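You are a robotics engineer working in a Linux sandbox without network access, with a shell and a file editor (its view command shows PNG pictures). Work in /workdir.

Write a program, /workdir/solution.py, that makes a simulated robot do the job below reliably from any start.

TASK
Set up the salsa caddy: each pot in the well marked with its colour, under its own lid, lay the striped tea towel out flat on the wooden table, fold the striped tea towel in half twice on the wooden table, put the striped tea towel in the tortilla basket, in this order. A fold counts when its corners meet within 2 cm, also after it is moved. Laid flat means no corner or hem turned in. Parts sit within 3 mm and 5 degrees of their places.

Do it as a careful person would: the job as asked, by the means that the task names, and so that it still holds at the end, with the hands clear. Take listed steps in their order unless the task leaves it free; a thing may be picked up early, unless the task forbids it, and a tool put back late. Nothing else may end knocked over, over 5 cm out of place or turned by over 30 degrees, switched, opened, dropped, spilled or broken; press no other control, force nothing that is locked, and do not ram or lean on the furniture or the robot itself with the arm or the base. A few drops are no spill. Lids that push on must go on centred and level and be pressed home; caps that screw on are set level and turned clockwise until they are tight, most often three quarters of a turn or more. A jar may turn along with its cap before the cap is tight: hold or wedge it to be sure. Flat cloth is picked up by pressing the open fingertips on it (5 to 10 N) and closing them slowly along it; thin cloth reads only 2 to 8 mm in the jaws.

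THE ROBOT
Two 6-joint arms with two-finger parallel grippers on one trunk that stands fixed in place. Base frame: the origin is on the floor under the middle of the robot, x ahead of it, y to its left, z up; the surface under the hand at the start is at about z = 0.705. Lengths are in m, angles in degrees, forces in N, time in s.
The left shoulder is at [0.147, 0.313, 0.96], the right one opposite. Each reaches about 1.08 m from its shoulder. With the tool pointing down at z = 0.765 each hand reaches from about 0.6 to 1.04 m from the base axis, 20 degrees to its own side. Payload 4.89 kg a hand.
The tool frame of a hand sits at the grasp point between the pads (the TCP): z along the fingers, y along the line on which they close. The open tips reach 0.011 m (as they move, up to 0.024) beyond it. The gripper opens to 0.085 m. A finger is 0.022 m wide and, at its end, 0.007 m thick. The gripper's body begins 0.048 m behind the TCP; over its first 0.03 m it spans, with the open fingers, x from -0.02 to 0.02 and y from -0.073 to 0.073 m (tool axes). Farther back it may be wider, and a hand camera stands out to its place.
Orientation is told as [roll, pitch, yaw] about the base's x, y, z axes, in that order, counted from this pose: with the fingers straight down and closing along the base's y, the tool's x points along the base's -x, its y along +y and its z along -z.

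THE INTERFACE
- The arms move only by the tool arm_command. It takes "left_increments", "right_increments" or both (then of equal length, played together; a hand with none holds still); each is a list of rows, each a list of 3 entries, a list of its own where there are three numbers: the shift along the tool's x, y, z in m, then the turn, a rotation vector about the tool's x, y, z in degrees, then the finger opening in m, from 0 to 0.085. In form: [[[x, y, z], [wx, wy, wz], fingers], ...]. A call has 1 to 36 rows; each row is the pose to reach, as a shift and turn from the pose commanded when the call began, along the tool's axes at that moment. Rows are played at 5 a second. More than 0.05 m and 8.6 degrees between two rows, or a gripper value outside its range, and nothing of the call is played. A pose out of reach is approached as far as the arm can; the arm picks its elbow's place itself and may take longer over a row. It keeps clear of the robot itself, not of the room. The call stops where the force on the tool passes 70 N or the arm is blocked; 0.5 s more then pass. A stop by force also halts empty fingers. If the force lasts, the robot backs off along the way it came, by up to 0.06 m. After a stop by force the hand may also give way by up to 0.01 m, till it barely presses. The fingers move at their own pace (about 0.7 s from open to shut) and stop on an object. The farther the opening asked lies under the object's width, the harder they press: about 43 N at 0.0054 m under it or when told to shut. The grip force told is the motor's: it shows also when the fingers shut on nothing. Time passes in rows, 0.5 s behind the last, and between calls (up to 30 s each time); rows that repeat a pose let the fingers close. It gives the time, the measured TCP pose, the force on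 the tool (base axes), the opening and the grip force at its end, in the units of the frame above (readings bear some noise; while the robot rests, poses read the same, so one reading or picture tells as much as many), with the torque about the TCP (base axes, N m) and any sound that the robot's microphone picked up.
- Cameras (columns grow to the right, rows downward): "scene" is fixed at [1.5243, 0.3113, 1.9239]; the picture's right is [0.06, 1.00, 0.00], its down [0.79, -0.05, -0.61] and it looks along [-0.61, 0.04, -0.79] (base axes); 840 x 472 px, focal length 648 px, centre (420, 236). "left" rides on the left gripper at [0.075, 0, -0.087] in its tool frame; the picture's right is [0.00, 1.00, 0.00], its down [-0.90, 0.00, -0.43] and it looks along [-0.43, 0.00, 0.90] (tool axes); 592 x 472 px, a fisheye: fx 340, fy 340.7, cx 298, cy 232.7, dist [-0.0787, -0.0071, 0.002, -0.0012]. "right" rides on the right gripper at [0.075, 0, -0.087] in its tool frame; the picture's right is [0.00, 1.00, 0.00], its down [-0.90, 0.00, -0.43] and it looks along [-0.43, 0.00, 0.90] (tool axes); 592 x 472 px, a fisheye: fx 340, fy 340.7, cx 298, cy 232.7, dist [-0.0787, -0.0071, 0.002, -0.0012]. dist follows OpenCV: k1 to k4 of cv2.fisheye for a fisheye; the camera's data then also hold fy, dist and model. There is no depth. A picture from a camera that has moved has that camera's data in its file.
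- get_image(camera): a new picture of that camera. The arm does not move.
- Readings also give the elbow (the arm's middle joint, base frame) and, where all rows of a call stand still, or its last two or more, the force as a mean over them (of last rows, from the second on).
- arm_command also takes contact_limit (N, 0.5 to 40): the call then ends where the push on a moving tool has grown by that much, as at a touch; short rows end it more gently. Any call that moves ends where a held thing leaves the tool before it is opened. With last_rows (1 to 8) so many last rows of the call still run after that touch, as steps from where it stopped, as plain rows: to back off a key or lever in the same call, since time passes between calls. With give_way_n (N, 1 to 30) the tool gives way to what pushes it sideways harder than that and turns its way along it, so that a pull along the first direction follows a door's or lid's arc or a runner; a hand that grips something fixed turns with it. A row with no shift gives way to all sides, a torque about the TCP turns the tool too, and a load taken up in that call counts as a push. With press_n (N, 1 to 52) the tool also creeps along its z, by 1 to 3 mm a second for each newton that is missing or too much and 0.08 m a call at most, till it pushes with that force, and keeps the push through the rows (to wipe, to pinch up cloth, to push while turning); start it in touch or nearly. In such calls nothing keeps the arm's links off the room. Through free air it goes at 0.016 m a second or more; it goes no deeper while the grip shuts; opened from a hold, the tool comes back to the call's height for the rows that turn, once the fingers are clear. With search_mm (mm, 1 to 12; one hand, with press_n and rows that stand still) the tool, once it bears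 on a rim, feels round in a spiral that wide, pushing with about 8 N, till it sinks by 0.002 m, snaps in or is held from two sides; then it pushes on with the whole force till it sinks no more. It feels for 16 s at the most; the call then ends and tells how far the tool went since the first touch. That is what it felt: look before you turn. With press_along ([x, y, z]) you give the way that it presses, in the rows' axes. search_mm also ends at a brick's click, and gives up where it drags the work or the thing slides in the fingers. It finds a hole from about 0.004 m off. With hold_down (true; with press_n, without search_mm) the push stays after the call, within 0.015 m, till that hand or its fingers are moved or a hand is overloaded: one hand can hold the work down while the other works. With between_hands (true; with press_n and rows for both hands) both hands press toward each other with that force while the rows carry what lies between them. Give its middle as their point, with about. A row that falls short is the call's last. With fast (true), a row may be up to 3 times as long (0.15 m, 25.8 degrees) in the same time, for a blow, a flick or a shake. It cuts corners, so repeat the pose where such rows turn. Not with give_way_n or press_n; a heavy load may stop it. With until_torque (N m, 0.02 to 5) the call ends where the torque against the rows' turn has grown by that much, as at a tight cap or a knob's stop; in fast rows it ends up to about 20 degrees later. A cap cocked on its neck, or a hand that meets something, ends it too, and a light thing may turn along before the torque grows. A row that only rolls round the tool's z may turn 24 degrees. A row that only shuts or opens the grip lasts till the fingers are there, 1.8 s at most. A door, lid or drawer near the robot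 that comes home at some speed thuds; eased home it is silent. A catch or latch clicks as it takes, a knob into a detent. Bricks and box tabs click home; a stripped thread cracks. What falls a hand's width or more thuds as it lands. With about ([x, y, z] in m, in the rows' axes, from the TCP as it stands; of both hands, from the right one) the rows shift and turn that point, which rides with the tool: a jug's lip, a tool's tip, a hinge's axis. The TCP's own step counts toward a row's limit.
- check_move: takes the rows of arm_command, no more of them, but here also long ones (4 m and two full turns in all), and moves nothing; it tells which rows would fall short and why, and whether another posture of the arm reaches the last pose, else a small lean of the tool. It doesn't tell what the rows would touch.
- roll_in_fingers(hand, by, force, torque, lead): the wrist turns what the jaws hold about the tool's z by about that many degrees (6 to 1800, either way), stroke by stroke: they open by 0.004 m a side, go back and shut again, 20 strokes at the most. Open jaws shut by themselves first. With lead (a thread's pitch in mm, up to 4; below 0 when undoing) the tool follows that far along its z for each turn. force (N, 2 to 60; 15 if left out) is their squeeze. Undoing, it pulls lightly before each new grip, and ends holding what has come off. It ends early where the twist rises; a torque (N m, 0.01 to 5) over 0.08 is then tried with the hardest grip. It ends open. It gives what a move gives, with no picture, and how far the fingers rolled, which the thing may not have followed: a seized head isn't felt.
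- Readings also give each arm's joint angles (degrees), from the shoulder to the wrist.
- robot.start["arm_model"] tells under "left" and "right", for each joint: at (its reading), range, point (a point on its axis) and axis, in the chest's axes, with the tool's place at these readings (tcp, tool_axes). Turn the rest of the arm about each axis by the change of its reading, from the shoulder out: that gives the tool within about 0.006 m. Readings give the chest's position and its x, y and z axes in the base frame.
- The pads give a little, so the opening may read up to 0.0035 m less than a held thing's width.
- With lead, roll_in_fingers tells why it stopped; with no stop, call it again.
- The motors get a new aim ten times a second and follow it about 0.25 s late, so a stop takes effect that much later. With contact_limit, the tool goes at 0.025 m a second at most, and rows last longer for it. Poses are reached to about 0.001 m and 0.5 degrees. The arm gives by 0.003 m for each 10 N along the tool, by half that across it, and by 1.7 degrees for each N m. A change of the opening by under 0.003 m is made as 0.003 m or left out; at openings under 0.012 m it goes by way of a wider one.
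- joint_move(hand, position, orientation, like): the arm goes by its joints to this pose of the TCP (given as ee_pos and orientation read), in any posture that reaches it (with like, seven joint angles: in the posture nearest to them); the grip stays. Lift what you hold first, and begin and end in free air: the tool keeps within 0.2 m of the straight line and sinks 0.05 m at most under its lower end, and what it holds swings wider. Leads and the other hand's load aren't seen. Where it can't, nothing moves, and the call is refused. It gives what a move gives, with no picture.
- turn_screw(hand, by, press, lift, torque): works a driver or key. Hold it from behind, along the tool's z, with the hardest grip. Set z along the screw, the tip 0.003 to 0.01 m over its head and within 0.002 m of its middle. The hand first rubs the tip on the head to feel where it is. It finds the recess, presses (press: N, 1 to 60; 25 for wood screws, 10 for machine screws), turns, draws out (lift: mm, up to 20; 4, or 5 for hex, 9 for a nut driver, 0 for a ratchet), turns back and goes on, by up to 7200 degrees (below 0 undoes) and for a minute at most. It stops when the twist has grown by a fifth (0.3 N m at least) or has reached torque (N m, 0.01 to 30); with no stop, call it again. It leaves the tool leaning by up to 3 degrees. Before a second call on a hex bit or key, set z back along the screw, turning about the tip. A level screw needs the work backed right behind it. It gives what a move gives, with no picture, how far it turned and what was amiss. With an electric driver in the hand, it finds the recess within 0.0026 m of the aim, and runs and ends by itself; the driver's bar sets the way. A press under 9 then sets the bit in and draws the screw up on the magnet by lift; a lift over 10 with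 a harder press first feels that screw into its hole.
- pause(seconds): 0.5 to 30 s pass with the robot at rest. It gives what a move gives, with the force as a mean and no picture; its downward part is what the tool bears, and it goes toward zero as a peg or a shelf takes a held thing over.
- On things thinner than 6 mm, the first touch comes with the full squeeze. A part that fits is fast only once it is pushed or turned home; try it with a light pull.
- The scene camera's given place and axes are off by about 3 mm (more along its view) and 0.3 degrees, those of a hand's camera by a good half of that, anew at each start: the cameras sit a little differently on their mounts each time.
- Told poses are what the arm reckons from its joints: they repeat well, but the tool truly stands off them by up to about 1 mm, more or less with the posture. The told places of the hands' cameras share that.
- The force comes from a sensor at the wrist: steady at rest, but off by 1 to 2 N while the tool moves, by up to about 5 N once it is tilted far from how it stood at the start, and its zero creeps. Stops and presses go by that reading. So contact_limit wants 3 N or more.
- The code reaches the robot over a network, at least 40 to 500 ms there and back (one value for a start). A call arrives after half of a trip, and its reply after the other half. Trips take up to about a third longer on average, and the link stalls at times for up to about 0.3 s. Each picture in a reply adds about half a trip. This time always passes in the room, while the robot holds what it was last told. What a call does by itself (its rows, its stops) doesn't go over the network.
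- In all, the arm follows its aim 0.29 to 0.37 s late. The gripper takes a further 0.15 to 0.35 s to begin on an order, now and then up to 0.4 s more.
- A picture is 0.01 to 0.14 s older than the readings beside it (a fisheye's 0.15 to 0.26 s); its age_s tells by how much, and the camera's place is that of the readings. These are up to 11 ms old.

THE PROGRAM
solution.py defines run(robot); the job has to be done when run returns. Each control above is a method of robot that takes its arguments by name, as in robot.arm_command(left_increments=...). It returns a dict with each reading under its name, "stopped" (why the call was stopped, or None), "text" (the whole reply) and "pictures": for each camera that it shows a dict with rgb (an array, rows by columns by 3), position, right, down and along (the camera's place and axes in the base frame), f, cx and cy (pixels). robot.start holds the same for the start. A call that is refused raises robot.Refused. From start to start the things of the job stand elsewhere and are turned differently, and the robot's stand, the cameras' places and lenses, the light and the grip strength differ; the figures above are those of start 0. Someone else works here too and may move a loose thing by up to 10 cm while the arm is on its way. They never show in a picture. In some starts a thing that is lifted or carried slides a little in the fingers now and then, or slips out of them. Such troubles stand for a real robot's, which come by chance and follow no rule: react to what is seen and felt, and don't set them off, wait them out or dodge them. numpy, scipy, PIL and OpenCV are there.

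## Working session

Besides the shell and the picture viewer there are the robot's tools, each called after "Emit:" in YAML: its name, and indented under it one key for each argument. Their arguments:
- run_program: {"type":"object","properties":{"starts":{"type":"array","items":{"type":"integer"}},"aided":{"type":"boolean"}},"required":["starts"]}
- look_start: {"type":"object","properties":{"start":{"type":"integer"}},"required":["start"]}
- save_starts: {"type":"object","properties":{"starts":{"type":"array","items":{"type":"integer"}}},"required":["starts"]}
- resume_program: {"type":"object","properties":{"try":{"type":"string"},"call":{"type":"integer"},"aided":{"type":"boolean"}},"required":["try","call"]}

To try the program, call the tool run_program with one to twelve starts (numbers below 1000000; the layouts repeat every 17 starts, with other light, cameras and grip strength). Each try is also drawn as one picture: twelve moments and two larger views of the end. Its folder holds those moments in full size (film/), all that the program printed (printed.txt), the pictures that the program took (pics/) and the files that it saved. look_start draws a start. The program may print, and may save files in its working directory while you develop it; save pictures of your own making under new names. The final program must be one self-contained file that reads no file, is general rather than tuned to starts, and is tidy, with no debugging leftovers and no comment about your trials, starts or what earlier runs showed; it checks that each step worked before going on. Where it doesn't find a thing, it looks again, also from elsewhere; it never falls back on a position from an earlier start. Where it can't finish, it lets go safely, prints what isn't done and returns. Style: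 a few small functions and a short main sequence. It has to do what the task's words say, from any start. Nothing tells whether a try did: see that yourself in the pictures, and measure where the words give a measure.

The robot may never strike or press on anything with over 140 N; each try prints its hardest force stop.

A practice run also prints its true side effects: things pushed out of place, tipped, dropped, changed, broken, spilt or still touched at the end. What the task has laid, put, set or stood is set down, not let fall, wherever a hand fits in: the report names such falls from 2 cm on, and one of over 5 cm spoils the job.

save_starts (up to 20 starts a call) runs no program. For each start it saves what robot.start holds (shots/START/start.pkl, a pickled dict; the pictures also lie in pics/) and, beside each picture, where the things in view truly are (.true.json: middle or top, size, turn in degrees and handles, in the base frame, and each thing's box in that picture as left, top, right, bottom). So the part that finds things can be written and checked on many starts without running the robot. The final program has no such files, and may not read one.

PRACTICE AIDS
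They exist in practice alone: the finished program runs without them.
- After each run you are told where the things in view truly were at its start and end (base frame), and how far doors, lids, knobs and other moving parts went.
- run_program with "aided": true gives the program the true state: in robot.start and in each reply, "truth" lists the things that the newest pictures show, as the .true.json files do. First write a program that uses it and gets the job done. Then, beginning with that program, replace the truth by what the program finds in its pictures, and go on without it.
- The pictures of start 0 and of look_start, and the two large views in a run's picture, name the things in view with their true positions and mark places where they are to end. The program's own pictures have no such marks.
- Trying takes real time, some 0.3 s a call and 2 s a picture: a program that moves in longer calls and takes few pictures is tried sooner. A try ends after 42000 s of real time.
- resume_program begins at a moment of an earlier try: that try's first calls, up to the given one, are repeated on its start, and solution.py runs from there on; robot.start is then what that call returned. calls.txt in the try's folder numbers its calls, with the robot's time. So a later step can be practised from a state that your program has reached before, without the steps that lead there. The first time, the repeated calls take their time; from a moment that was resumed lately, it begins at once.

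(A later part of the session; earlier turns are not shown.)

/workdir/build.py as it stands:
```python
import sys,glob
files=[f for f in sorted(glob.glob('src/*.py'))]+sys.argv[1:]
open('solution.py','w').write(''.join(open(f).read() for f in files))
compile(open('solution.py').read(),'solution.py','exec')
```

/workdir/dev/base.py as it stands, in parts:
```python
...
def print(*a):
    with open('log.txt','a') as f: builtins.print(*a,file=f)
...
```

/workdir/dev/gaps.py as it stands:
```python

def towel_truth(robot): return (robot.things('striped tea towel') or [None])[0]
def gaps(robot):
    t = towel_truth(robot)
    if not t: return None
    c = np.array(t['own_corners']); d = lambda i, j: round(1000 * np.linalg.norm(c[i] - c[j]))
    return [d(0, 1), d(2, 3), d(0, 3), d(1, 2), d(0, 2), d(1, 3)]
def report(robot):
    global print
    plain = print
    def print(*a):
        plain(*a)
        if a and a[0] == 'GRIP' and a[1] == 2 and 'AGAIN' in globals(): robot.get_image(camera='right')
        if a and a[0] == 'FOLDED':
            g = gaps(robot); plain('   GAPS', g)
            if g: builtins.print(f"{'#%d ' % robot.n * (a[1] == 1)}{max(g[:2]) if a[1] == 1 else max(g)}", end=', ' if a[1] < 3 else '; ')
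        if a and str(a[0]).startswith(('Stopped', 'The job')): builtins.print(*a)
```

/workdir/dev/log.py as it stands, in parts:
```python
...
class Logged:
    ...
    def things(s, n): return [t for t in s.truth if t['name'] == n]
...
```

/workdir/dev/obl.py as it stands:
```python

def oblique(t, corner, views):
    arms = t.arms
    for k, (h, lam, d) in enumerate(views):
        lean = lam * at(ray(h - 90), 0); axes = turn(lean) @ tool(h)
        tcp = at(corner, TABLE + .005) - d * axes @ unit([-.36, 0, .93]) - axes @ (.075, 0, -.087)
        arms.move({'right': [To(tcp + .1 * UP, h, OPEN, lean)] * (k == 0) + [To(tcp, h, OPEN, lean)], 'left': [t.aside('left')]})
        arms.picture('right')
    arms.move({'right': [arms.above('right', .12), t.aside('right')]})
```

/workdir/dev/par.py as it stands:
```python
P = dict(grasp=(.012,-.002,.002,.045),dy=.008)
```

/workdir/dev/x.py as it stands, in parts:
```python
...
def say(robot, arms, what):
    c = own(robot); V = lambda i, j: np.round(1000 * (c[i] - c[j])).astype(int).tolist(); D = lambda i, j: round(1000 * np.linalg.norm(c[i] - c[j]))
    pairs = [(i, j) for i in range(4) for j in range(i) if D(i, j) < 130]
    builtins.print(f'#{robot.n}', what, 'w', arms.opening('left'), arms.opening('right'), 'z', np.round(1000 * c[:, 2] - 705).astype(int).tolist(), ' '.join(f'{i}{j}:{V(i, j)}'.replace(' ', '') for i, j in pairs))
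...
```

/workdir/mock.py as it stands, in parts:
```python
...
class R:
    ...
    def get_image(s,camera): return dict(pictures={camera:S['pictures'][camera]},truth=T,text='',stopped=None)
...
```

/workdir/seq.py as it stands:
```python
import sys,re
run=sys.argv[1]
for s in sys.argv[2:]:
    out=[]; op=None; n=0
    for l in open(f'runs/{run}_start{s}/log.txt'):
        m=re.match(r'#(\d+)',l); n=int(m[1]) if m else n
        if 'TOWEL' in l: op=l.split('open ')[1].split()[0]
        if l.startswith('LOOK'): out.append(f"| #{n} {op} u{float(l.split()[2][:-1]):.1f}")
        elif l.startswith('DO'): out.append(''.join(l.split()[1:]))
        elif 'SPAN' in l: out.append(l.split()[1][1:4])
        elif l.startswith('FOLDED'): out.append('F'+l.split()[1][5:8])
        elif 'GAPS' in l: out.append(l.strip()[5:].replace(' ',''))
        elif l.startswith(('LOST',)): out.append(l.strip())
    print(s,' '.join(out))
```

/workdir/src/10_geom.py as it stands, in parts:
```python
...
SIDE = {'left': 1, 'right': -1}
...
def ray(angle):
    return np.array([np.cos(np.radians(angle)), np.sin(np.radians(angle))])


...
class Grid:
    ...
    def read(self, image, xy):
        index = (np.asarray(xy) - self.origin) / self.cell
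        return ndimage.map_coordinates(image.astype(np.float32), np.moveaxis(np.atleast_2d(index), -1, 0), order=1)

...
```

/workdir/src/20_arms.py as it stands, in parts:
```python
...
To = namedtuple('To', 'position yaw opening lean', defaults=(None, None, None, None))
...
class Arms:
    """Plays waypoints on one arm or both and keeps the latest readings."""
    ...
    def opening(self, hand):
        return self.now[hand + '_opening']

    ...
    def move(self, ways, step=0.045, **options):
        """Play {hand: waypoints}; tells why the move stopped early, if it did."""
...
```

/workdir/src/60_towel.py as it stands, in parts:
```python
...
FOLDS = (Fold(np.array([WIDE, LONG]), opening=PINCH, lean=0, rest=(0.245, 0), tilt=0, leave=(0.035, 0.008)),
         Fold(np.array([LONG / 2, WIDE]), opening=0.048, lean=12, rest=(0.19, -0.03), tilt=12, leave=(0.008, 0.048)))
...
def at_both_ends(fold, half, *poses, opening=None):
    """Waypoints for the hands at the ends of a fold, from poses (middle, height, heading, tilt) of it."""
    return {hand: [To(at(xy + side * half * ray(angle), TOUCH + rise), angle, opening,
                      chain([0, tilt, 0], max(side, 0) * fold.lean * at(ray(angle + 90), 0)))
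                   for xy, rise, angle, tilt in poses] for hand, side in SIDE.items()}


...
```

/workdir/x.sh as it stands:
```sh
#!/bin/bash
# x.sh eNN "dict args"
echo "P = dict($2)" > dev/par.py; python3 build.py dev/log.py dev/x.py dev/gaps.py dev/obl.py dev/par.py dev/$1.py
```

Emit:
resume_program:
  try: "080_start93"
  call: 119
  aided: true

```text
start 93: the program ran to its end; ended at 281 s after 6 calls; force stops 0; side effects: taco towel is still touched; picture: runs/085_start93/film.png
truly, at the start (base frame, m): salsa pot middle [0.685, 0.623, 0.738], turned 18.0 degrees; salsa lid middle [0.602, 0.464, 0.728], turned 112.0 degrees; salsa pot middle [0.713, 0.458, 0.738], turned -118.0 degrees; salsa lid middle [0.589, 0.666, 0.728], turned -90.0 degrees; salsa pot middle [0.696, 0.7, 0.738], turned 4.0 degrees; salsa lid middle [0.589, 0.58, 0.728], turned -90.0 degrees; striped tea towel middle [0.604, 0.187, 0.729], its own corners [[0.586, 0.158, 0.706], [0.581, 0.313, 0.706], [0.641, 0.274, 0.706], [0.611, 0.032, 0.706]], 20% lying open; wooden table top [0.686, -0.087, 0.705], turned 0.0 degrees; tortilla basket top [0.802, 0.242, 0.709], turned -81.0 degrees; coffee mill crank middle [0.69, -0.287, 0.903], turned to 0.0 degrees (shut 0.0, open 360.0); coffee mill middle [0.69, -0.22, 0.788], turned -90.0 degrees; teal gym shorts middle [0.47, -0.233, 0.74], its own corners (two of the hem, then the upper outer ends) [[0.519, -0.244, 0.706], [0.514, -0.127, 0.706], [0.403, -0.114, 0.71], [0.38, -0.262, 0.707]], the middle of its top edge [0.449, -0.156, 0.706], 18% lying open; coffee mill drawer middle [0.668, -0.22, 0.737], slid to 0.0 (shut 0.0, open 0.075); salsa caddy middle [0.467, 0.57, 0.717], turned -90.0 degrees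; coffee pad middle [0.8, -0.125, 0.723], turned 0.0 degrees; coffee pad middle [0.8, -0.125, 0.711], turned 0.0 degrees
truly, at the end (base frame, m): salsa pot middle [0.685, 0.623, 0.738], turned 18.0 degrees; salsa lid middle [0.602, 0.464, 0.728], turned 112.0 degrees; salsa pot middle [0.713, 0.458, 0.738], turned -118.0 degrees; salsa lid middle [0.589, 0.666, 0.728], turned -90.0 degrees; salsa pot middle [0.696, 0.7, 0.738], turned 4.0 degrees; salsa lid middle [0.589, 0.58, 0.728], turned -90.0 degrees; striped tea towel middle [0.543, 0.148, 0.743], its own corners [[0.483, 0.047, 0.707], [0.483, 0.054, 0.706], [0.487, 0.045, 0.712], [0.479, 0.044, 0.709]], 16% lying open; wooden table top [0.686, -0.087, 0.705], turned 0.0 degrees; tortilla basket top [0.828, 0.242, 0.709], turned -90.0 degrees; tortilla basket middle [0.828, 0.242, 0.725], turned -90.0 degrees; coffee mill drawer middle [0.668, -0.22, 0.737], slid to 0.0 (shut 0.0, open 0.075); coffee mill middle [0.69, -0.22, 0.788], turned -90.0 degrees; coffee pad middle [0.8, -0.125, 0.723], turned 0.0 degrees; coffee pad middle [0.8, -0.125, 0.711], turned 0.0 degrees; teal gym shorts middle [0.47, -0.233, 0.74], its own corners (two of the hem, then the upper outer ends) [[0.519, -0.244, 0.706], [0.512, -0.124, 0.706], [0.402, -0.114, 0.71], [0.38, -0.262, 0.707]], the middle of its top edge [0.449, -0.156, 0.706], 18% lying open; coffee mill crank middle [0.69, -0.287, 0.903], turned to 0.0 degrees (shut 0.0, open 360.0)
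truly, parts that move: coffee mill crank turns from 0 (shut) to 360 (open) degrees: 0 at the start, 0 to 0 on the way, 0 at the end; coffee mill drawer slides from 0 (shut) to 75 (open) mm: 0 at the start, 0 to 0 on the way, 0 at the end
#3 down [0.541  0.0468 0.732 ] F[1.1 0.4 1.1] w 0.0449 0.0449 z [2, 1, 7, 4] 10:[-1,7,-1] 20:[-3,4,5] 21:[-2,-3,6] 30:[-4,-3,2] 31:[-3,-10,3] 32:[-1,-7,-3]
#4 shut F[1.7 0.4 2.5] w 0.0035 0.0008 z [2, 1, 8, 4] 10:[-1,7,-1] 20:[8,-3,6] 21:[9,-10,7] 30:[-4,-3,2] 31:[-3,-10,3] 32:[-12,0,-4]
#6 lifted w 0.0035 0.0008 z [2, 1, 7, 4] 10:[0,7,-1] 20:[4,-2,5] 21:[4,-9,6] 30:[-4,-3,2] 31:[-4,-10,3] 32:[-8,-1,-3]
```

```bash
cd /workdir; ls runs/085_start93/pics | tail -6; cat t49.py; cat > t53.py <<'E'
import sys,glob,cv2,numpy as np
ims=[]
for r in sys.argv[1:]:
    for f in sorted(glob.glob(f'runs/{r}_start*/pics/*right.png'))[-2:]:
        im=cv2.resize(cv2.imread(f)[190:420,150:450],None,fx=2.4,fy=2.4,interpolation=cv2.INTER_CUBIC); cv2.putText(im,r,(2,14),0,.5,(0,0,255)); ims.append(im)
cv2.imwrite('viz/a.png',np.vstack([np.hstack(ims[i:i+2]) for i in range(0,len(ims),2)]))
E
python3 t53.py 085
```

```text
152_left.json
152_left.png
156_right.json
156_right.png
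158_right.json
158_right.png
import cv2,numpy as np,sys,glob
ims=[cv2.resize(cv2.imread(f)[130:400,130:470],None,fx=1.5,fy=1.5,interpolation=cv2.INTER_CUBIC) for r in sys.argv[1:] for f in sorted(glob.glob(f'runs/{r}_start*/pics/*_right.png'))[-3:]]
cv2.imwrite('viz/a.png',np.vstack([np.hstack(ims[i:i+3]) for i in range(0,len(ims),3)]))
```

View /workdir/viz/a.png

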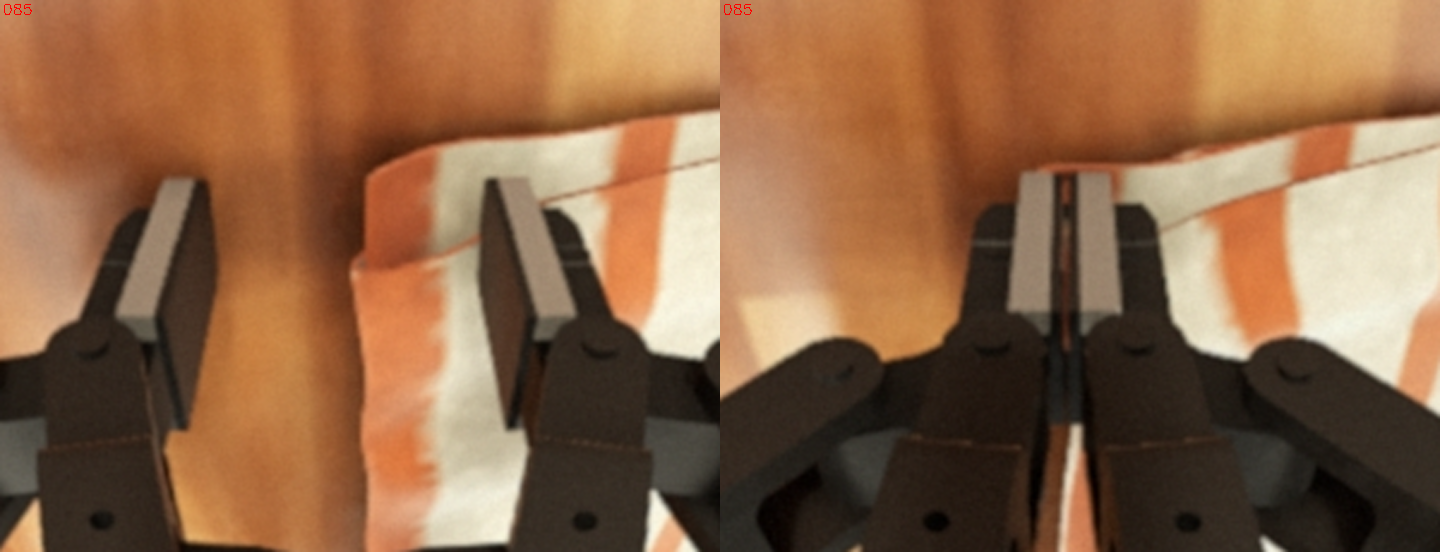

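```bash
cd /workdir; ./x.sh e61 "grasp=(.012,-.0105,.002,.045),dy=.003"
```

```text
(no output)
```

Emit:
resume_program:
  try: "080_start93"
  call: 119
  aided: true

```text
start 93: the program ran to its end; ended at 281 s after 6 calls; force stops 0; side effects: taco towel is still touched; picture: runs/086_start93/film.png
truly, at the start (base frame, m): salsa pot middle [0.685, 0.623, 0.738], turned 18.0 degrees; salsa lid middle [0.602, 0.464, 0.728], turned 112.0 degrees; salsa pot middle [0.713, 0.458, 0.738], turned -118.0 degrees; salsa lid middle [0.589, 0.666, 0.728], turned -90.0 degrees; salsa pot middle [0.696, 0.7, 0.738], turned 4.0 degrees; salsa lid middle [0.589, 0.58, 0.728], turned -90.0 degrees; striped tea towel middle [0.604, 0.187, 0.729], its own corners [[0.586, 0.158, 0.706], [0.581, 0.313, 0.706], [0.641, 0.274, 0.706], [0.611, 0.032, 0.706]], 20% lying open; wooden table top [0.686, -0.087, 0.705], turned 0.0 degrees; tortilla basket top [0.802, 0.242, 0.709], turned -81.0 degrees; coffee mill crank middle [0.69, -0.287, 0.903], turned to 0.0 degrees (shut 0.0, open 360.0); coffee mill middle [0.69, -0.22, 0.788], turned -90.0 degrees; teal gym shorts middle [0.47, -0.233, 0.74], its own corners (two of the hem, then the upper outer ends) [[0.519, -0.244, 0.706], [0.514, -0.127, 0.706], [0.403, -0.114, 0.71], [0.38, -0.262, 0.707]], the middle of its top edge [0.449, -0.156, 0.706], 18% lying open; coffee mill drawer middle [0.668, -0.22, 0.737], slid to 0.0 (shut 0.0, open 0.075); salsa caddy middle [0.467, 0.57, 0.717], turned -90.0 degrees; coffee pad middle [0.8, -0.125, 0.723], turned 0.0 degrees; coffee pad middle [0.8, -0.125, 0.711], turned 0.0 degrees
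truly, at the end (base frame, m): salsa pot middle [0.685, 0.623, 0.738], turned 18.0 degrees; salsa lid middle [0.602, 0.464, 0.728], turned 112.0 degrees; salsa pot middle [0.713, 0.458, 0.738], turned -118.0 degrees; salsa lid middle [0.589, 0.666, 0.728], turned -90.0 degrees; salsa pot middle [0.696, 0.7, 0.738], turned 4.0 degrees; salsa lid middle [0.589, 0.58, 0.728], turned -90.0 degrees; striped tea towel middle [0.541, 0.151, 0.741], its own corners [[0.476, 0.055, 0.707], [0.476, 0.062, 0.706], [0.487, 0.043, 0.711], [0.473, 0.052, 0.709]], 18% lying open; wooden table top [0.686, -0.087, 0.705], turned 0.0 degrees; tortilla basket top [0.828, 0.242, 0.709], turned -90.0 degrees; tortilla basket middle [0.828, 0.242, 0.725], turned -90.0 degrees; coffee mill drawer middle [0.668, -0.22, 0.737], slid to 0.0 (shut 0.0, open 0.075); coffee mill middle [0.69, -0.22, 0.788], turned -90.0 degrees; coffee pad middle [0.8, -0.125, 0.723], turned 0.0 degrees; coffee pad middle [0.8, -0.125, 0.711], turned 0.0 degrees; teal gym shorts middle [0.47, -0.233, 0.74], its own corners (two of the hem, then the upper outer ends) [[0.519, -0.244, 0.706], [0.512, -0.124, 0.706], [0.402, -0.114, 0.71], [0.38, -0.262, 0.707]], the middle of its top edge [0.449, -0.156, 0.706], 18% lying open; coffee mill crank middle [0.69, -0.287, 0.903], turned to 0.0 degrees (shut 0.0, open 360.0)
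truly, parts that move: coffee mill crank turns from 0 (shut) to 360 (open) degrees: 0 at the start, 0 to 0 on the way, 0 at the end; coffee mill drawer slides from 0 (shut) to 75 (open) mm: 0 at the start, 0 to 0 on the way, 0 at the end
#3 down [0.5411 0.0419 0.7324] F[ 1.2 -0.1  0.7] w 0.0449 0.0449 z [2, 1, 7, 4] 10:[-1,7,-1] 20:[-3,4,5] 21:[-2,-3,6] 30:[-4,-3,2] 31:[-3,-10,3] 32:[-1,-7,-3]
#4 shut F[1.6 0.4 0.9] w 0.0039 0.0012 z [2, 1, 7, 4] 10:[0,7,-1] 20:[2,0,5] 21:[2,-7,6] 30:[-4,-3,2] 31:[-4,-10,3] 32:[-6,-3,-3]
#6 lifted w 0.0035 0.0008 z [2, 1, 6, 4] 10:[0,7,-1] 20:[11,-12,4] 21:[11,-19,5] 30:[-3,-3,2] 31:[-3,-10,3] 32:[-14,9,-2]
```

```bash
cd /workdir; python3 t53.py 086
```

```text
(no output)
```

View /workdir/viz/a.png

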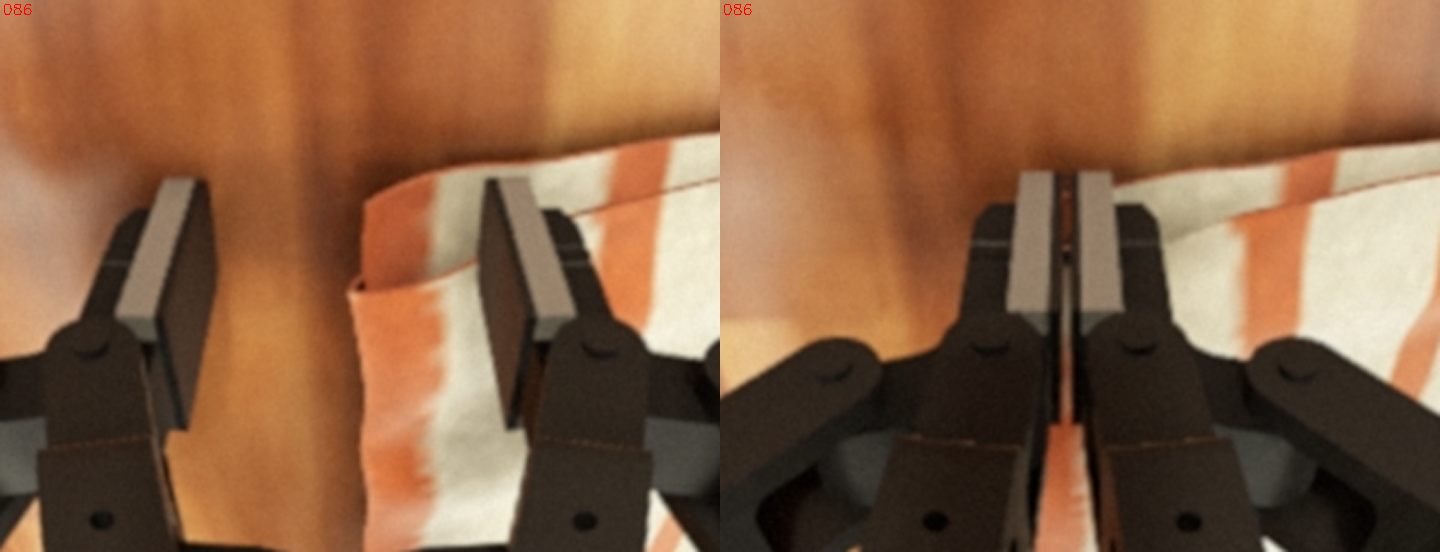

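```bash
cd /workdir
cat > dev/e62.py <<'E'
def run(robot):
    robot = Logged(robot); robot.start.setdefault('pictures', {}); [robot.start['pictures'].setdefault(h, None) for h in SIDE]; arms = Arms(robot)
    rest, half, F = np.array([.5502, .185]), .1043, FOLDS[1]
    def E(*poses, o=None): return at_both_ends(F, half, *[(rest + (dx, 0), rise, 90, tilt) for dx, rise, tilt in poses], opening=o)
    def tips(dx, rise, tilt): return (dx - .005 + .024 * ray(tilt)[1], rise - .0235 + .024 * ray(tilt)[0], tilt)
    def grasp(a, b, rise, tilt):
        arms.move(E((a, .035, tilt), (a, rise, tilt), o=.045), step=.012); robot.get_image(camera='right')
        say(robot, arms, f"   around top {robot.things('striped tea towel')[0]['top_z']}")
        arms.move(E((b, rise, tilt), o=0), step=.004); say(robot, arms, 'shut')
    grasp(.012, -.002, .005, 12)
    for bends, g in P['trials']:
        if min(arms.opening(h) for h in SIDE) < .0004: return
        arms.move(E((0, .07, 0), (.0, .025, 12), *[tips(0, *b) for b in bends]), step=.02)
        arms.move({h: [To(opening=.02)] for h in SIDE}); tilt = bends[-1][1]
        arms.move(E((tips(0, 0, tilt)[0] + .04 * ray(tilt)[1], .048, tilt)), step=.012); builtins.print(bends)
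        grasp(*g)
E
./x.sh e62 "trials=[(((.008,12),),(.012,-.002,.005,12)),(((.008,12),(.007,-30),(.007,-30),(.008,12)),(.012,-.002,.005,12)),(((.008,12),(.007,-30),(.007,-30),(.008,0)),(.004,-.005,.006,5))]"
```

```text
(no output)
```

Emit:
resume_program:
  try: "074_start39"
  call: 100
  aided: true

```text
start 39: the program ran to its end; ended at 242 s after 21 calls; force stops 0; side effects: taco towel is still touched; picture: runs/087_start39/film.png
truly, at the start (base frame, m): salsa pot middle [0.668, 0.537, 0.738], turned 88.0 degrees; salsa lid middle [0.574, 0.394, 0.726], turned -50.0 degrees; salsa pot middle [0.686, 0.415, 0.738], turned -78.0 degrees; salsa lid middle [0.568, 0.658, 0.726], turned 167.0 degrees; salsa pot middle [0.668, 0.665, 0.736], turned 127.0 degrees; salsa lid middle [0.57, 0.539, 0.728], turned -133.0 degrees; striped tea towel middle [0.519, 0.18, 0.73], its own corners [[0.504, 0.141, 0.706], [0.494, 0.3, 0.706], [0.535, 0.242, 0.706], [0.531, 0.019, 0.706]], 22% lying open; wooden table top [0.686, -0.136, 0.705], turned 0.0 degrees; tortilla basket top [0.79, 0.19, 0.709], turned -87.0 degrees; salsa caddy middle [0.467, 0.52, 0.717], turned -90.0 degrees; salsa pot board middle [0.635, 0.531, 0.709], turned -87.0 degrees; coffee mill crank middle [0.69, -0.337, 0.903], turned to 0.0 degrees (shut 0.0, open 360.0); tortilla basket middle [0.79, 0.19, 0.725], turned -87.0 degrees
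truly, at the end (base frame, m): salsa pot middle [0.668, 0.537, 0.738], turned 88.0 degrees; salsa lid middle [0.574, 0.394, 0.726], turned -50.0 degrees; salsa pot middle [0.686, 0.415, 0.738], turned -78.0 degrees; salsa lid middle [0.568, 0.658, 0.726], turned 167.0 degrees; salsa pot middle [0.668, 0.665, 0.736], turned 127.0 degrees; salsa lid middle [0.57, 0.539, 0.728], turned -133.0 degrees; striped tea towel middle [0.527, 0.184, 0.714], its own corners [[0.501, 0.07, 0.706], [0.45, 0.079, 0.706], [0.512, 0.073, 0.711], [0.512, 0.071, 0.707]], 23% lying open; wooden table top [0.686, -0.136, 0.705], turned 0.0 degrees; tortilla basket top [0.824, 0.185, 0.709], turned -90.0 degrees; salsa caddy middle [0.467, 0.52, 0.717], turned -90.0 degrees; salsa pot board middle [0.635, 0.531, 0.709], turned -87.0 degrees; tortilla basket middle [0.824, 0.185, 0.725], turned -90.0 degrees; coffee pad middle [0.8, -0.175, 0.723], turned 0.0 degrees; coffee pad middle [0.8, -0.175, 0.711], turned 0.0 degrees; teal gym shorts middle [0.47, -0.283, 0.74], its own corners (two of the hem, then the upper outer ends) [[0.519, -0.294, 0.706], [0.514, -0.177, 0.706], [0.403, -0.164, 0.71], [0.38, -0.312, 0.707]], the middle of its top edge [0.449, -0.206, 0.706], 18% lying open; coffee mill drawer middle [0.668, -0.27, 0.737], slid to 0.0 (shut 0.0, open 0.075)
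truly, parts that move: coffee mill crank turns from 0 (shut) to 360 (open) degrees: 0 at the start, 0 to 0 on the way, 0 at the end; coffee mill drawer slides from 0 (shut) to 75 (open) mm: 0 at the start, 0 to 0 on the way, 0 at the end
#2    around top 0.722 w 0.0454 0.0451 z [3, 1, 8, 4] 10:[-1,3,-2] 20:[-4,0,5] 21:[-3,-3,7] 30:[-1,-4,1] 31:[0,-7,3] 32:[3,-4,-4]
#3 shut w 0.0032 0.0019 z [3, 1, 8, 4] 10:[0,3,-2] 20:[-3,0,5] 21:[-3,-3,7] 30:[-1,-4,1] 31:[-1,-7,3] 32:[2,-4,-4]
((0.008, 12),)
#8    around top 0.729 w 0.0451 0.0451 z [3, 1, 7, 4] 10:[0,3,-2] 20:[-2,0,4] 21:[-2,-3,6] 30:[-1,-5,1] 31:[-1,-8,3] 32:[1,-5,-3]
#9 shut w 0.0038 0.0067 z [2, 1, 6, 4] 10:[-2,5,-1] 20:[4,-5,4] 21:[6,-10,5] 30:[-1,-4,2] 31:[1,-9,3] 32:[-5,1,-2]
((0.008, 12), (0.007, -30), (0.007, -30), (0.008, 12))
#14    around top 0.731 w 0.0448 0.0451 z [3, 1, 7, 5] 10:[-4,5,-2] 20:[2,-1,4] 21:[6,-6,6] 30:[-1,-3,2] 31:[3,-8,4] 32:[-3,-2,-2]
#15 shut w 0.0035 0.007 z [4, 1, 6, 4] 10:[-4,6,-3] 20:[13,-4,2] 21:[17,-10,5] 30:[12,-5,0] 31:[16,-11,3] 32:[-1,-1,-2]
((0.008, 12), (0.007, -30), (0.007, -30), (0.008, 0))
#20    around top 0.739 w 0.0454 0.0448 z [3, 1, 7, 5] 10:[-44,10,-2] 20:[10,3,4] 21:[54,-7,6] 30:[12,-1,2] 31:[56,-11,4] 32:[2,-4,-2]
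#21 shut w 0.0032 0.0058 z [1, 1, 5, 2] 10:[-51,9,0] 20:[11,3,4] 21:[62,-6,4] 30:[11,1,1] 31:[62,-8,1] 32:[0,-2,-3]
```

```bash
cd /workdir; sed -i 's/\[-2:\]/[-int(__import__("os").environ.get("N",2)):]/' t53.py; N=4 python3 t53.py 087
```

```text
(no output)
```

View /workdir/viz/a.png

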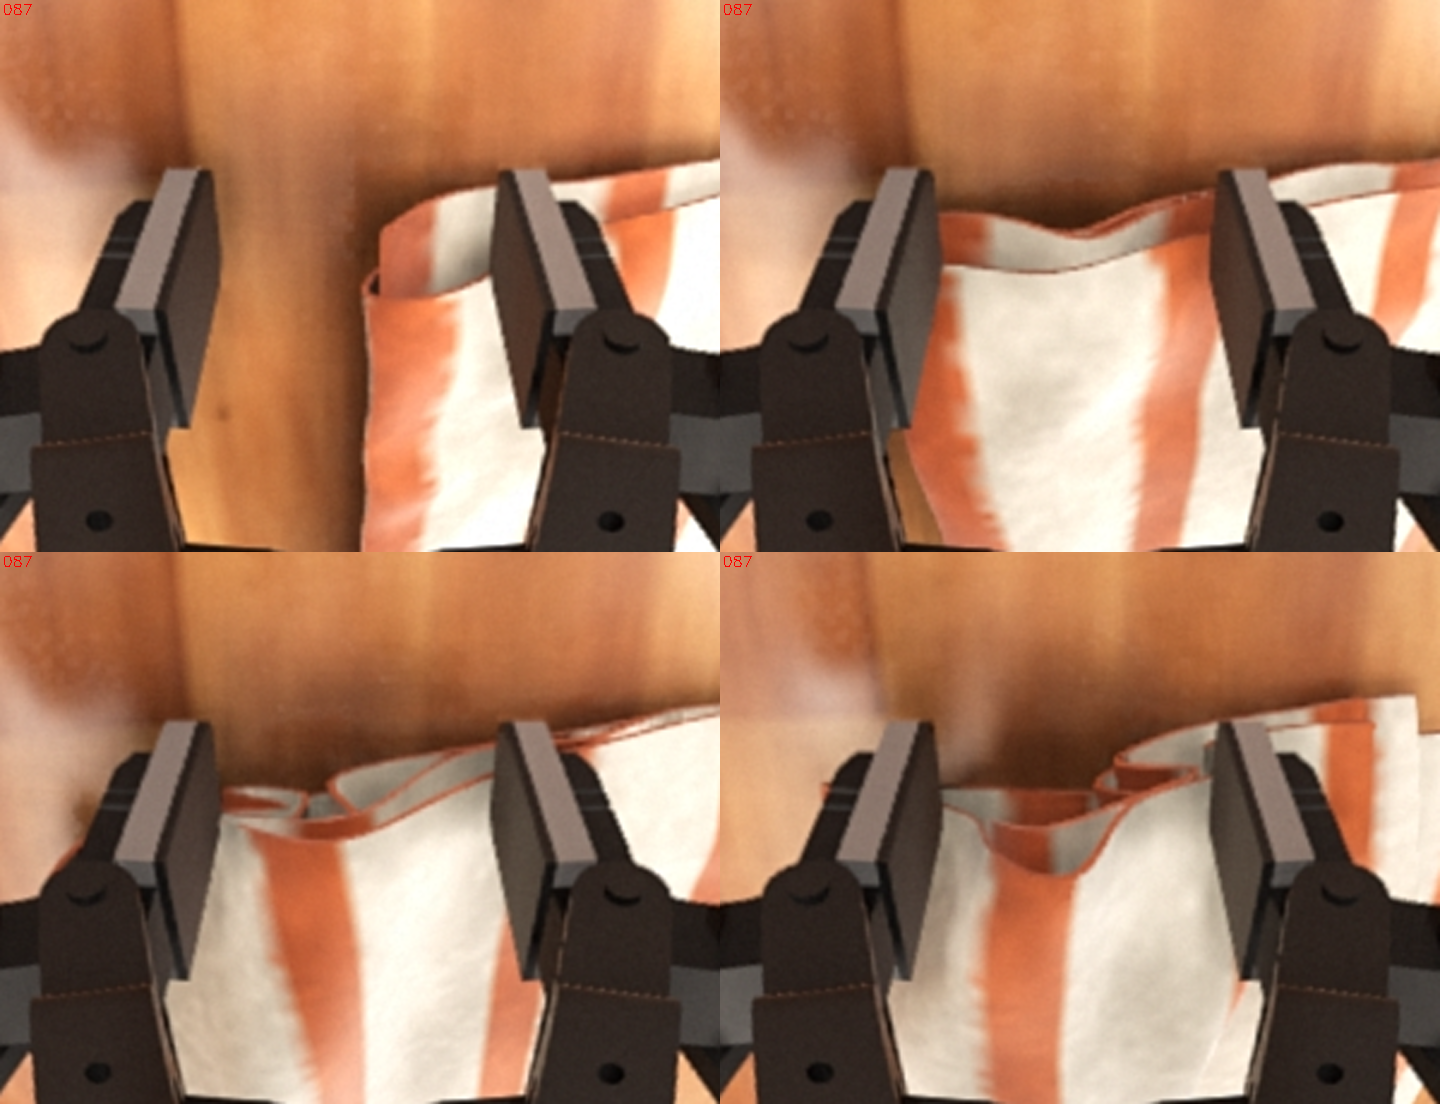

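```bash
cd /workdir && python3 - <<'E'
s=open('dev/e62.py').read()
s=s.replace("arms.move(E((0, .07, 0), (.0, .025, 12), *[tips(0, *b) for b in bends]), step=.02)","rest[0] += .045; arms.move(E((-.035, .04, 0), (-.02, .025, 12), *[tips(0, *b) for b in bends]), step=.02)")
open('dev/e62.py','w').write(s)
E
./x.sh e62 "trials=[(((.008,12),(.007,-30),(.007,-30),(.008,12)),(.012,-.002,.005,12)),(((.008,12),(.006,-30),(.006,-30),(.008,0)),(.004,-.005,.006,5))]"
```

```text
(no output)
```

Emit:
resume_program:
  try: "074_start39"
  call: 100
  aided: true

```text
start 39: the program ran to its end; ended at 226 s after 15 calls; force stops 0; side effects: taco towel is still touched; picture: runs/088_start39/film.png
truly, at the start (base frame, m): salsa pot middle [0.668, 0.537, 0.738], turned 88.0 degrees; salsa lid middle [0.574, 0.394, 0.726], turned -50.0 degrees; salsa pot middle [0.686, 0.415, 0.738], turned -78.0 degrees; salsa lid middle [0.568, 0.658, 0.726], turned 167.0 degrees; salsa pot middle [0.668, 0.665, 0.736], turned 127.0 degrees; salsa lid middle [0.57, 0.539, 0.728], turned -133.0 degrees; striped tea towel middle [0.519, 0.18, 0.73], its own corners [[0.504, 0.141, 0.706], [0.494, 0.3, 0.706], [0.535, 0.242, 0.706], [0.531, 0.019, 0.706]], 22% lying open; wooden table top [0.686, -0.136, 0.705], turned 0.0 degrees; tortilla basket top [0.79, 0.19, 0.709], turned -87.0 degrees; salsa caddy middle [0.467, 0.52, 0.717], turned -90.0 degrees; salsa pot board middle [0.635, 0.531, 0.709], turned -87.0 degrees; coffee mill crank middle [0.69, -0.337, 0.903], turned to 0.0 degrees (shut 0.0, open 360.0); tortilla basket middle [0.79, 0.19, 0.725], turned -87.0 degrees
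truly, at the end (base frame, m): salsa pot middle [0.668, 0.537, 0.738], turned 88.0 degrees; salsa lid middle [0.574, 0.394, 0.726], turned -50.0 degrees; salsa pot middle [0.686, 0.415, 0.738], turned -78.0 degrees; salsa pot middle [0.668, 0.665, 0.736], turned 127.0 degrees; striped tea towel middle [0.569, 0.19, 0.709], its own corners [[0.497, 0.087, 0.708], [0.497, 0.09, 0.706], [0.497, 0.088, 0.712], [0.496, 0.083, 0.709]], 25% lying open; tortilla basket top [0.824, 0.185, 0.709], turned -90.0 degrees; tortilla basket middle [0.824, 0.185, 0.725], turned -90.0 degrees; salsa pot board middle [0.635, 0.531, 0.709], turned -87.0 degrees; salsa caddy middle [0.467, 0.52, 0.717], turned -90.0 degrees; coffee pad middle [0.8, -0.175, 0.723], turned 0.0 degrees; coffee pad middle [0.8, -0.175, 0.711], turned 0.0 degrees; coffee mill drawer middle [0.668, -0.27, 0.737], slid to 0.0 (shut 0.0, open 0.075); coffee mill middle [0.69, -0.27, 0.788], turned -90.0 degrees; teal gym shorts middle [0.47, -0.283, 0.74], its own corners (two of the hem, then the upper outer ends) [[0.519, -0.294, 0.706], [0.514, -0.177, 0.706], [0.403, -0.164, 0.71], [0.38, -0.312, 0.707]], the middle of its top edge [0.449, -0.206, 0.706], 18% lying open; coffee carafe middle [0.904, -0.227, 0.763], turned 170.0 degrees; coffee dripper middle [0.907, -0.228, 0.864], turned 170.0 degrees
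truly, parts that move: coffee mill crank turns from 0 (shut) to 360 (open) degrees: 0 at the start, 0 to 0 on the way, 0 at the end; coffee mill drawer slides from 0 (shut) to 75 (open) mm: 0 at the start, 0 to 0 on the way, 0 at the end
#2    around top 0.722 w 0.0454 0.0451 z [3, 1, 8, 4] 10:[-1,3,-2] 20:[-4,0,5] 21:[-3,-3,7] 30:[-1,-4,1] 31:[0,-7,3] 32:[3,-4,-4]
#3 shut w 0.0035 0.0019 z [3, 1, 8, 4] 10:[0,3,-2] 20:[-4,0,5] 21:[-4,-3,7] 30:[-1,-5,1] 31:[-1,-8,3] 32:[3,-5,-4]
((0.008, 12), (0.007, -30), (0.007, -30), (0.008, 12))
#8    around top 0.727 w 0.0451 0.0451 z [3, 1, 8, 4] 10:[0,3,-2] 20:[-3,1,5] 21:[-3,-2,7] 30:[-1,-4,1] 31:[-1,-7,3] 32:[2,-5,-4]
#9 shut w 0.0035 0.0019 z [3, 1, 8, 4] 10:[-1,3,-2] 20:[-3,0,5] 21:[-2,-3,7] 30:[-1,-4,1] 31:[0,-7,3] 32:[2,-4,-4]
((0.008, 12), (0.006, -30), (0.006, -30), (0.008, 0))
#14    around top 0.728 w 0.0451 0.0451 z [3, 1, 7, 4] 10:[-1,3,-2] 20:[-1,1,4] 21:[0,-2,6] 30:[-1,-4,1] 31:[0,-7,3] 32:[0,-5,-3]
#15 shut w 0.0032 0.0019 z [3, 1, 7, 4] 10:[0,3,-2] 20:[0,1,4] 21:[0,-2,6] 30:[-1,-4,1] 31:[-1,-7,3] 32:[-1,-5,-3]
```

```bash
cd /workdir; python3 t53.py 088
```

```text
(no output)
```

View /workdir/viz/a.png

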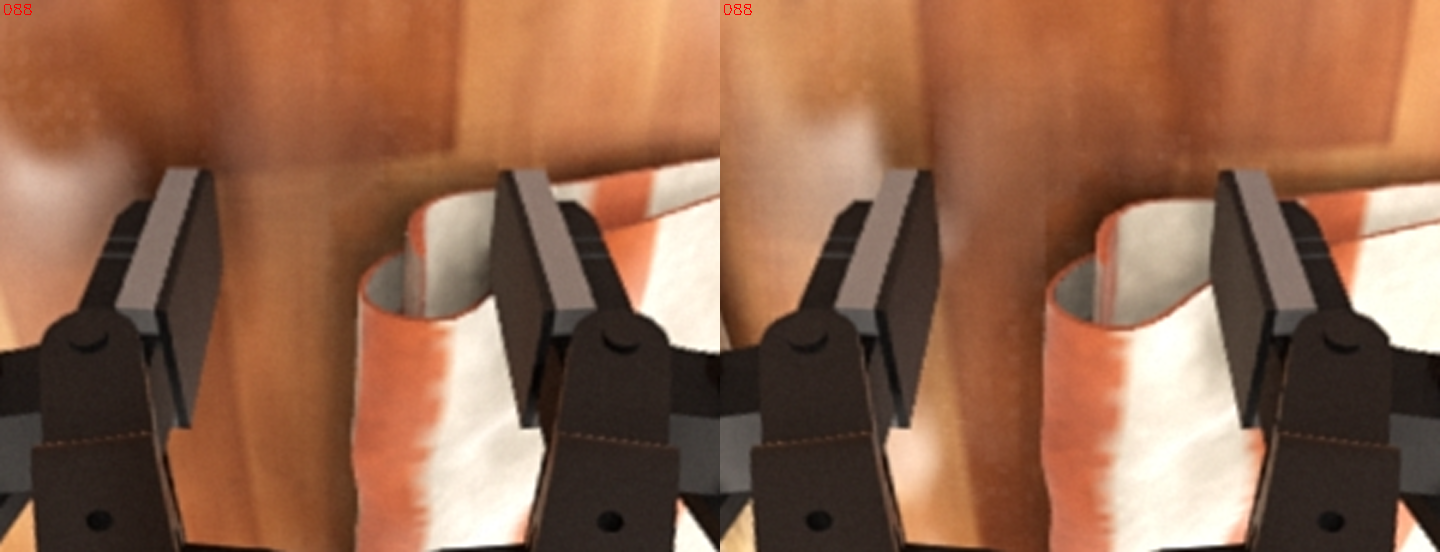

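```bash
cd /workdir
cat runs/075*/log.txt runs/080*/log.txt | grep -o " w=0\.00[01][0-9]* \| w=0\.0 " | sort | uniq -c; python3 seq.py 080 86 87 88 89 90 91 92 93 94 95 96 97
```

```text
     55  w=0.0 
      4  w=0.0003 
      1  w=0.0005 
      6  w=0.0008 
      5  w=0.0009 
      1  w=0.0011 
      9  w=0.0012 
     21  w=0.0015 
     11  w=0.0016 
     22  w=0.0017 
     60  w=0.0019 
86 | #19 0.18 u23.3 open LOST | #30 0.2 u23.1 open .32 .37 | #68 0.54 u13.3 hem1.0 .33 | #82 0.95 u1.0 hem1.0 .34 | #96 0.95 u1.3 hem1.0 .33 | #110 0.97 u1.1 hem1.0 .33 | #124 0.97 u0.7 F [7,6,315,315,321,309] F [8,4,7,13,6,14] LOST FOLD | #201 0.15 u24.3 open LOST | #224 0.2 u22.6 open .37
87 | #19 0.18 u22.1 open .38 .35 | #57 0.46 u16.9 hem-1.0 .33 | #71 0.44 u17.0 hem-1.0 .31 | #85 0.48 u15.1 hem1.0 .31 | #99 0.39 u18.8 hem-1.0 .32 | #113 0.56 u12.8 hem-1.0 .34 | #127 0.55 u12.7 hem1.0 .25 | #141 0.76 u410.1 hem1.0 .22 | #155 0.71 u9.7 open .44 | #180 0.57 u12.7 hem1.0 .33 | #194 0.96 u1.6 hem1.0 .33 | #208 0.98 u0.7 F [16,8,316,313,324,305]
88 | #19 0.22 u22.0 open .36 .44 | #57 0.55 u13.5 open .44 | #82 0.58 u13.0 hem1.0 .34 | #96 0.98 u0.8 F [4,1,318,316,319,315] F [11,9,7,14,9,17] F [9,11,6,12,10,14] | #197 0.23 u21.8 open .43 | #222 0.55 u109.8 open .44 | #247 0.58 u12.6 hem1.0 .34
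89 | #19 0.21 u22.4 open .36 .42 | #57 0.54 u13.8 hem1.0 .26 | #71 0.84 u6.9 hem1.0 .30 | #85 0.94 u4.8 hem-1.0 .34 | #99 0.97 u1.1 hem1.0 .34 | #113 1.0 u0.8 F [6,5,319,315,320,314] F [8,10,4,8,9,12] F [6,36,6,40,39,11] LOST FOLD | #207 0.24 u22.0 open .27 .41
90 | #19 0.22 u414.6 open .23 .43 | #62 0.55 u16.8 hem1.0 .33 | #76 0.97 u1.0 hem1.0 .34 | #90 0.99 u0.7 F [3,3,316,316,318,314] LOST IN FOLD F [2,3,278,278,280,276] LOST IN FOLD F [8,4,247,238,246,239] LOST FOLD | #141 0.45 u15.6 open .30 .30 | #189 0.31 u19.4 open .26 .32
91 | #19 0.2 u35.3 open LOST | #42 0.19 u23.0 open .23 .44 | #85 0.55 u12.7 hem1.0 .21 | #99 0.75 u8.2 hem-1.0 .26 | #113 0.77 u7.0 hem-1.0 .27 | #127 0.78 u6.8 hem1.0 .25 | #141 0.77 u10.0 hem1.0 .22 | #155 0.76 u9.8 hem-1.0 .26 | #169 0.8 u7.1 hem1.0 .25 | #183 0.78 u7.5 hem1.0 .24 | #197 0.77 u8.1 open .44 | #222 0.57 u24.8 hem1.0
92 | #19 0.21 u22.7 open .35 .44 | #62 0.6 u13.7 hem1.0 .34 | #76 0.99 u0.7 F [6,2,316,314,317,313] F [8,3,3,9,4,10] F [7,6,3,10,6,10] | #177 0.24 u22.0 open .33 .44 | #223 0.58 u12.2 hem1.0 .24 | #237 0.8 u5.6 hem1.0 .29 | #251 0.81 u5.4 hem-1.0 .28
93 | #17 0.2 u143.7 open .36 .44 | #60 0.58 u13.4 hem1.0 .34 | #74 1.0 u0.7 F [3,4,316,315,317,314] F [7,8,5,7,7,11] LOST FOLD | #151 0.12 u25.0 open LOST | #174 0.13 u24.8 open .27 .27 | #222 0.25 u21.8 open
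94 | #19 0.24 u21.1 open .34 .42 | #62 0.52 u15.4 hem1.0 .33 | #76 0.9 u4.6 hem-1.0 .34 | #90 0.98 u0.8 F [3,2,315,317,314,318] F [15,13,3,24,12,16] F [14,12,4,21,10,14] | #191 0.25 u21.7 open .44 | #216 0.57 u12.6 open .44 | #241 0.57 u12.6 hem1.0 .34 | #255 1.0 u0.9 F [10,5,317,313,322,308]
95 | #19 0.21 u22.7 open .33 .44 | #62 0.57 u12.3 hem1.0 .33 | #76 0.99 u1.1 hem-1.0 .34 | #90 1.0 u0.9 F [4,2,313,317,314,316] F [23,16,3,38,16,24] F [23,17,3,37,16,23] | #191 0.26 u21.0 open .38 .44 | #234 0.58 u329.5 hem1.0 .31 | #248 0.83 u4.6 hem-1.0 .31
96 | #11 0.22 u48.6 open .36 .44 | #49 0.57 u12.2 hem1.0 .33 | #63 0.95 u2.1 hem-1.0 .34 | #77 1.0 u1.0 F [2,5,315,317,317,315] F [25,15,5,33,10,20] F [17,17,5,28,14,13] | #170 0.27 u20.5 open .36 .44 | #213 0.49 u21.4 hem1.0 .35 | #227 0.96 u1.2 hem1.0 .34 | #241 1.0 u0.8 F [9,8,317,315,323,309]
97 | #19 0.19 u23.2 open .35 .44 | #57 0.57 u16.5 hem1.0 .30 | #71 0.78 u7.2 hem1.0 .29 | #85 0.77 u7.0 hem1.0 .31 | #99 0.77 u6.8 hem1.0 .32 | #113 0.99 u1.2 hem1.0 .34 | #127 0.99 u1.3 hem-1.0 .34 | #141 1.0 u0.9 F [1,5,313,317,317,313] F [8,6,2,15,7,11] F [10,46,23,55,59,28]
```

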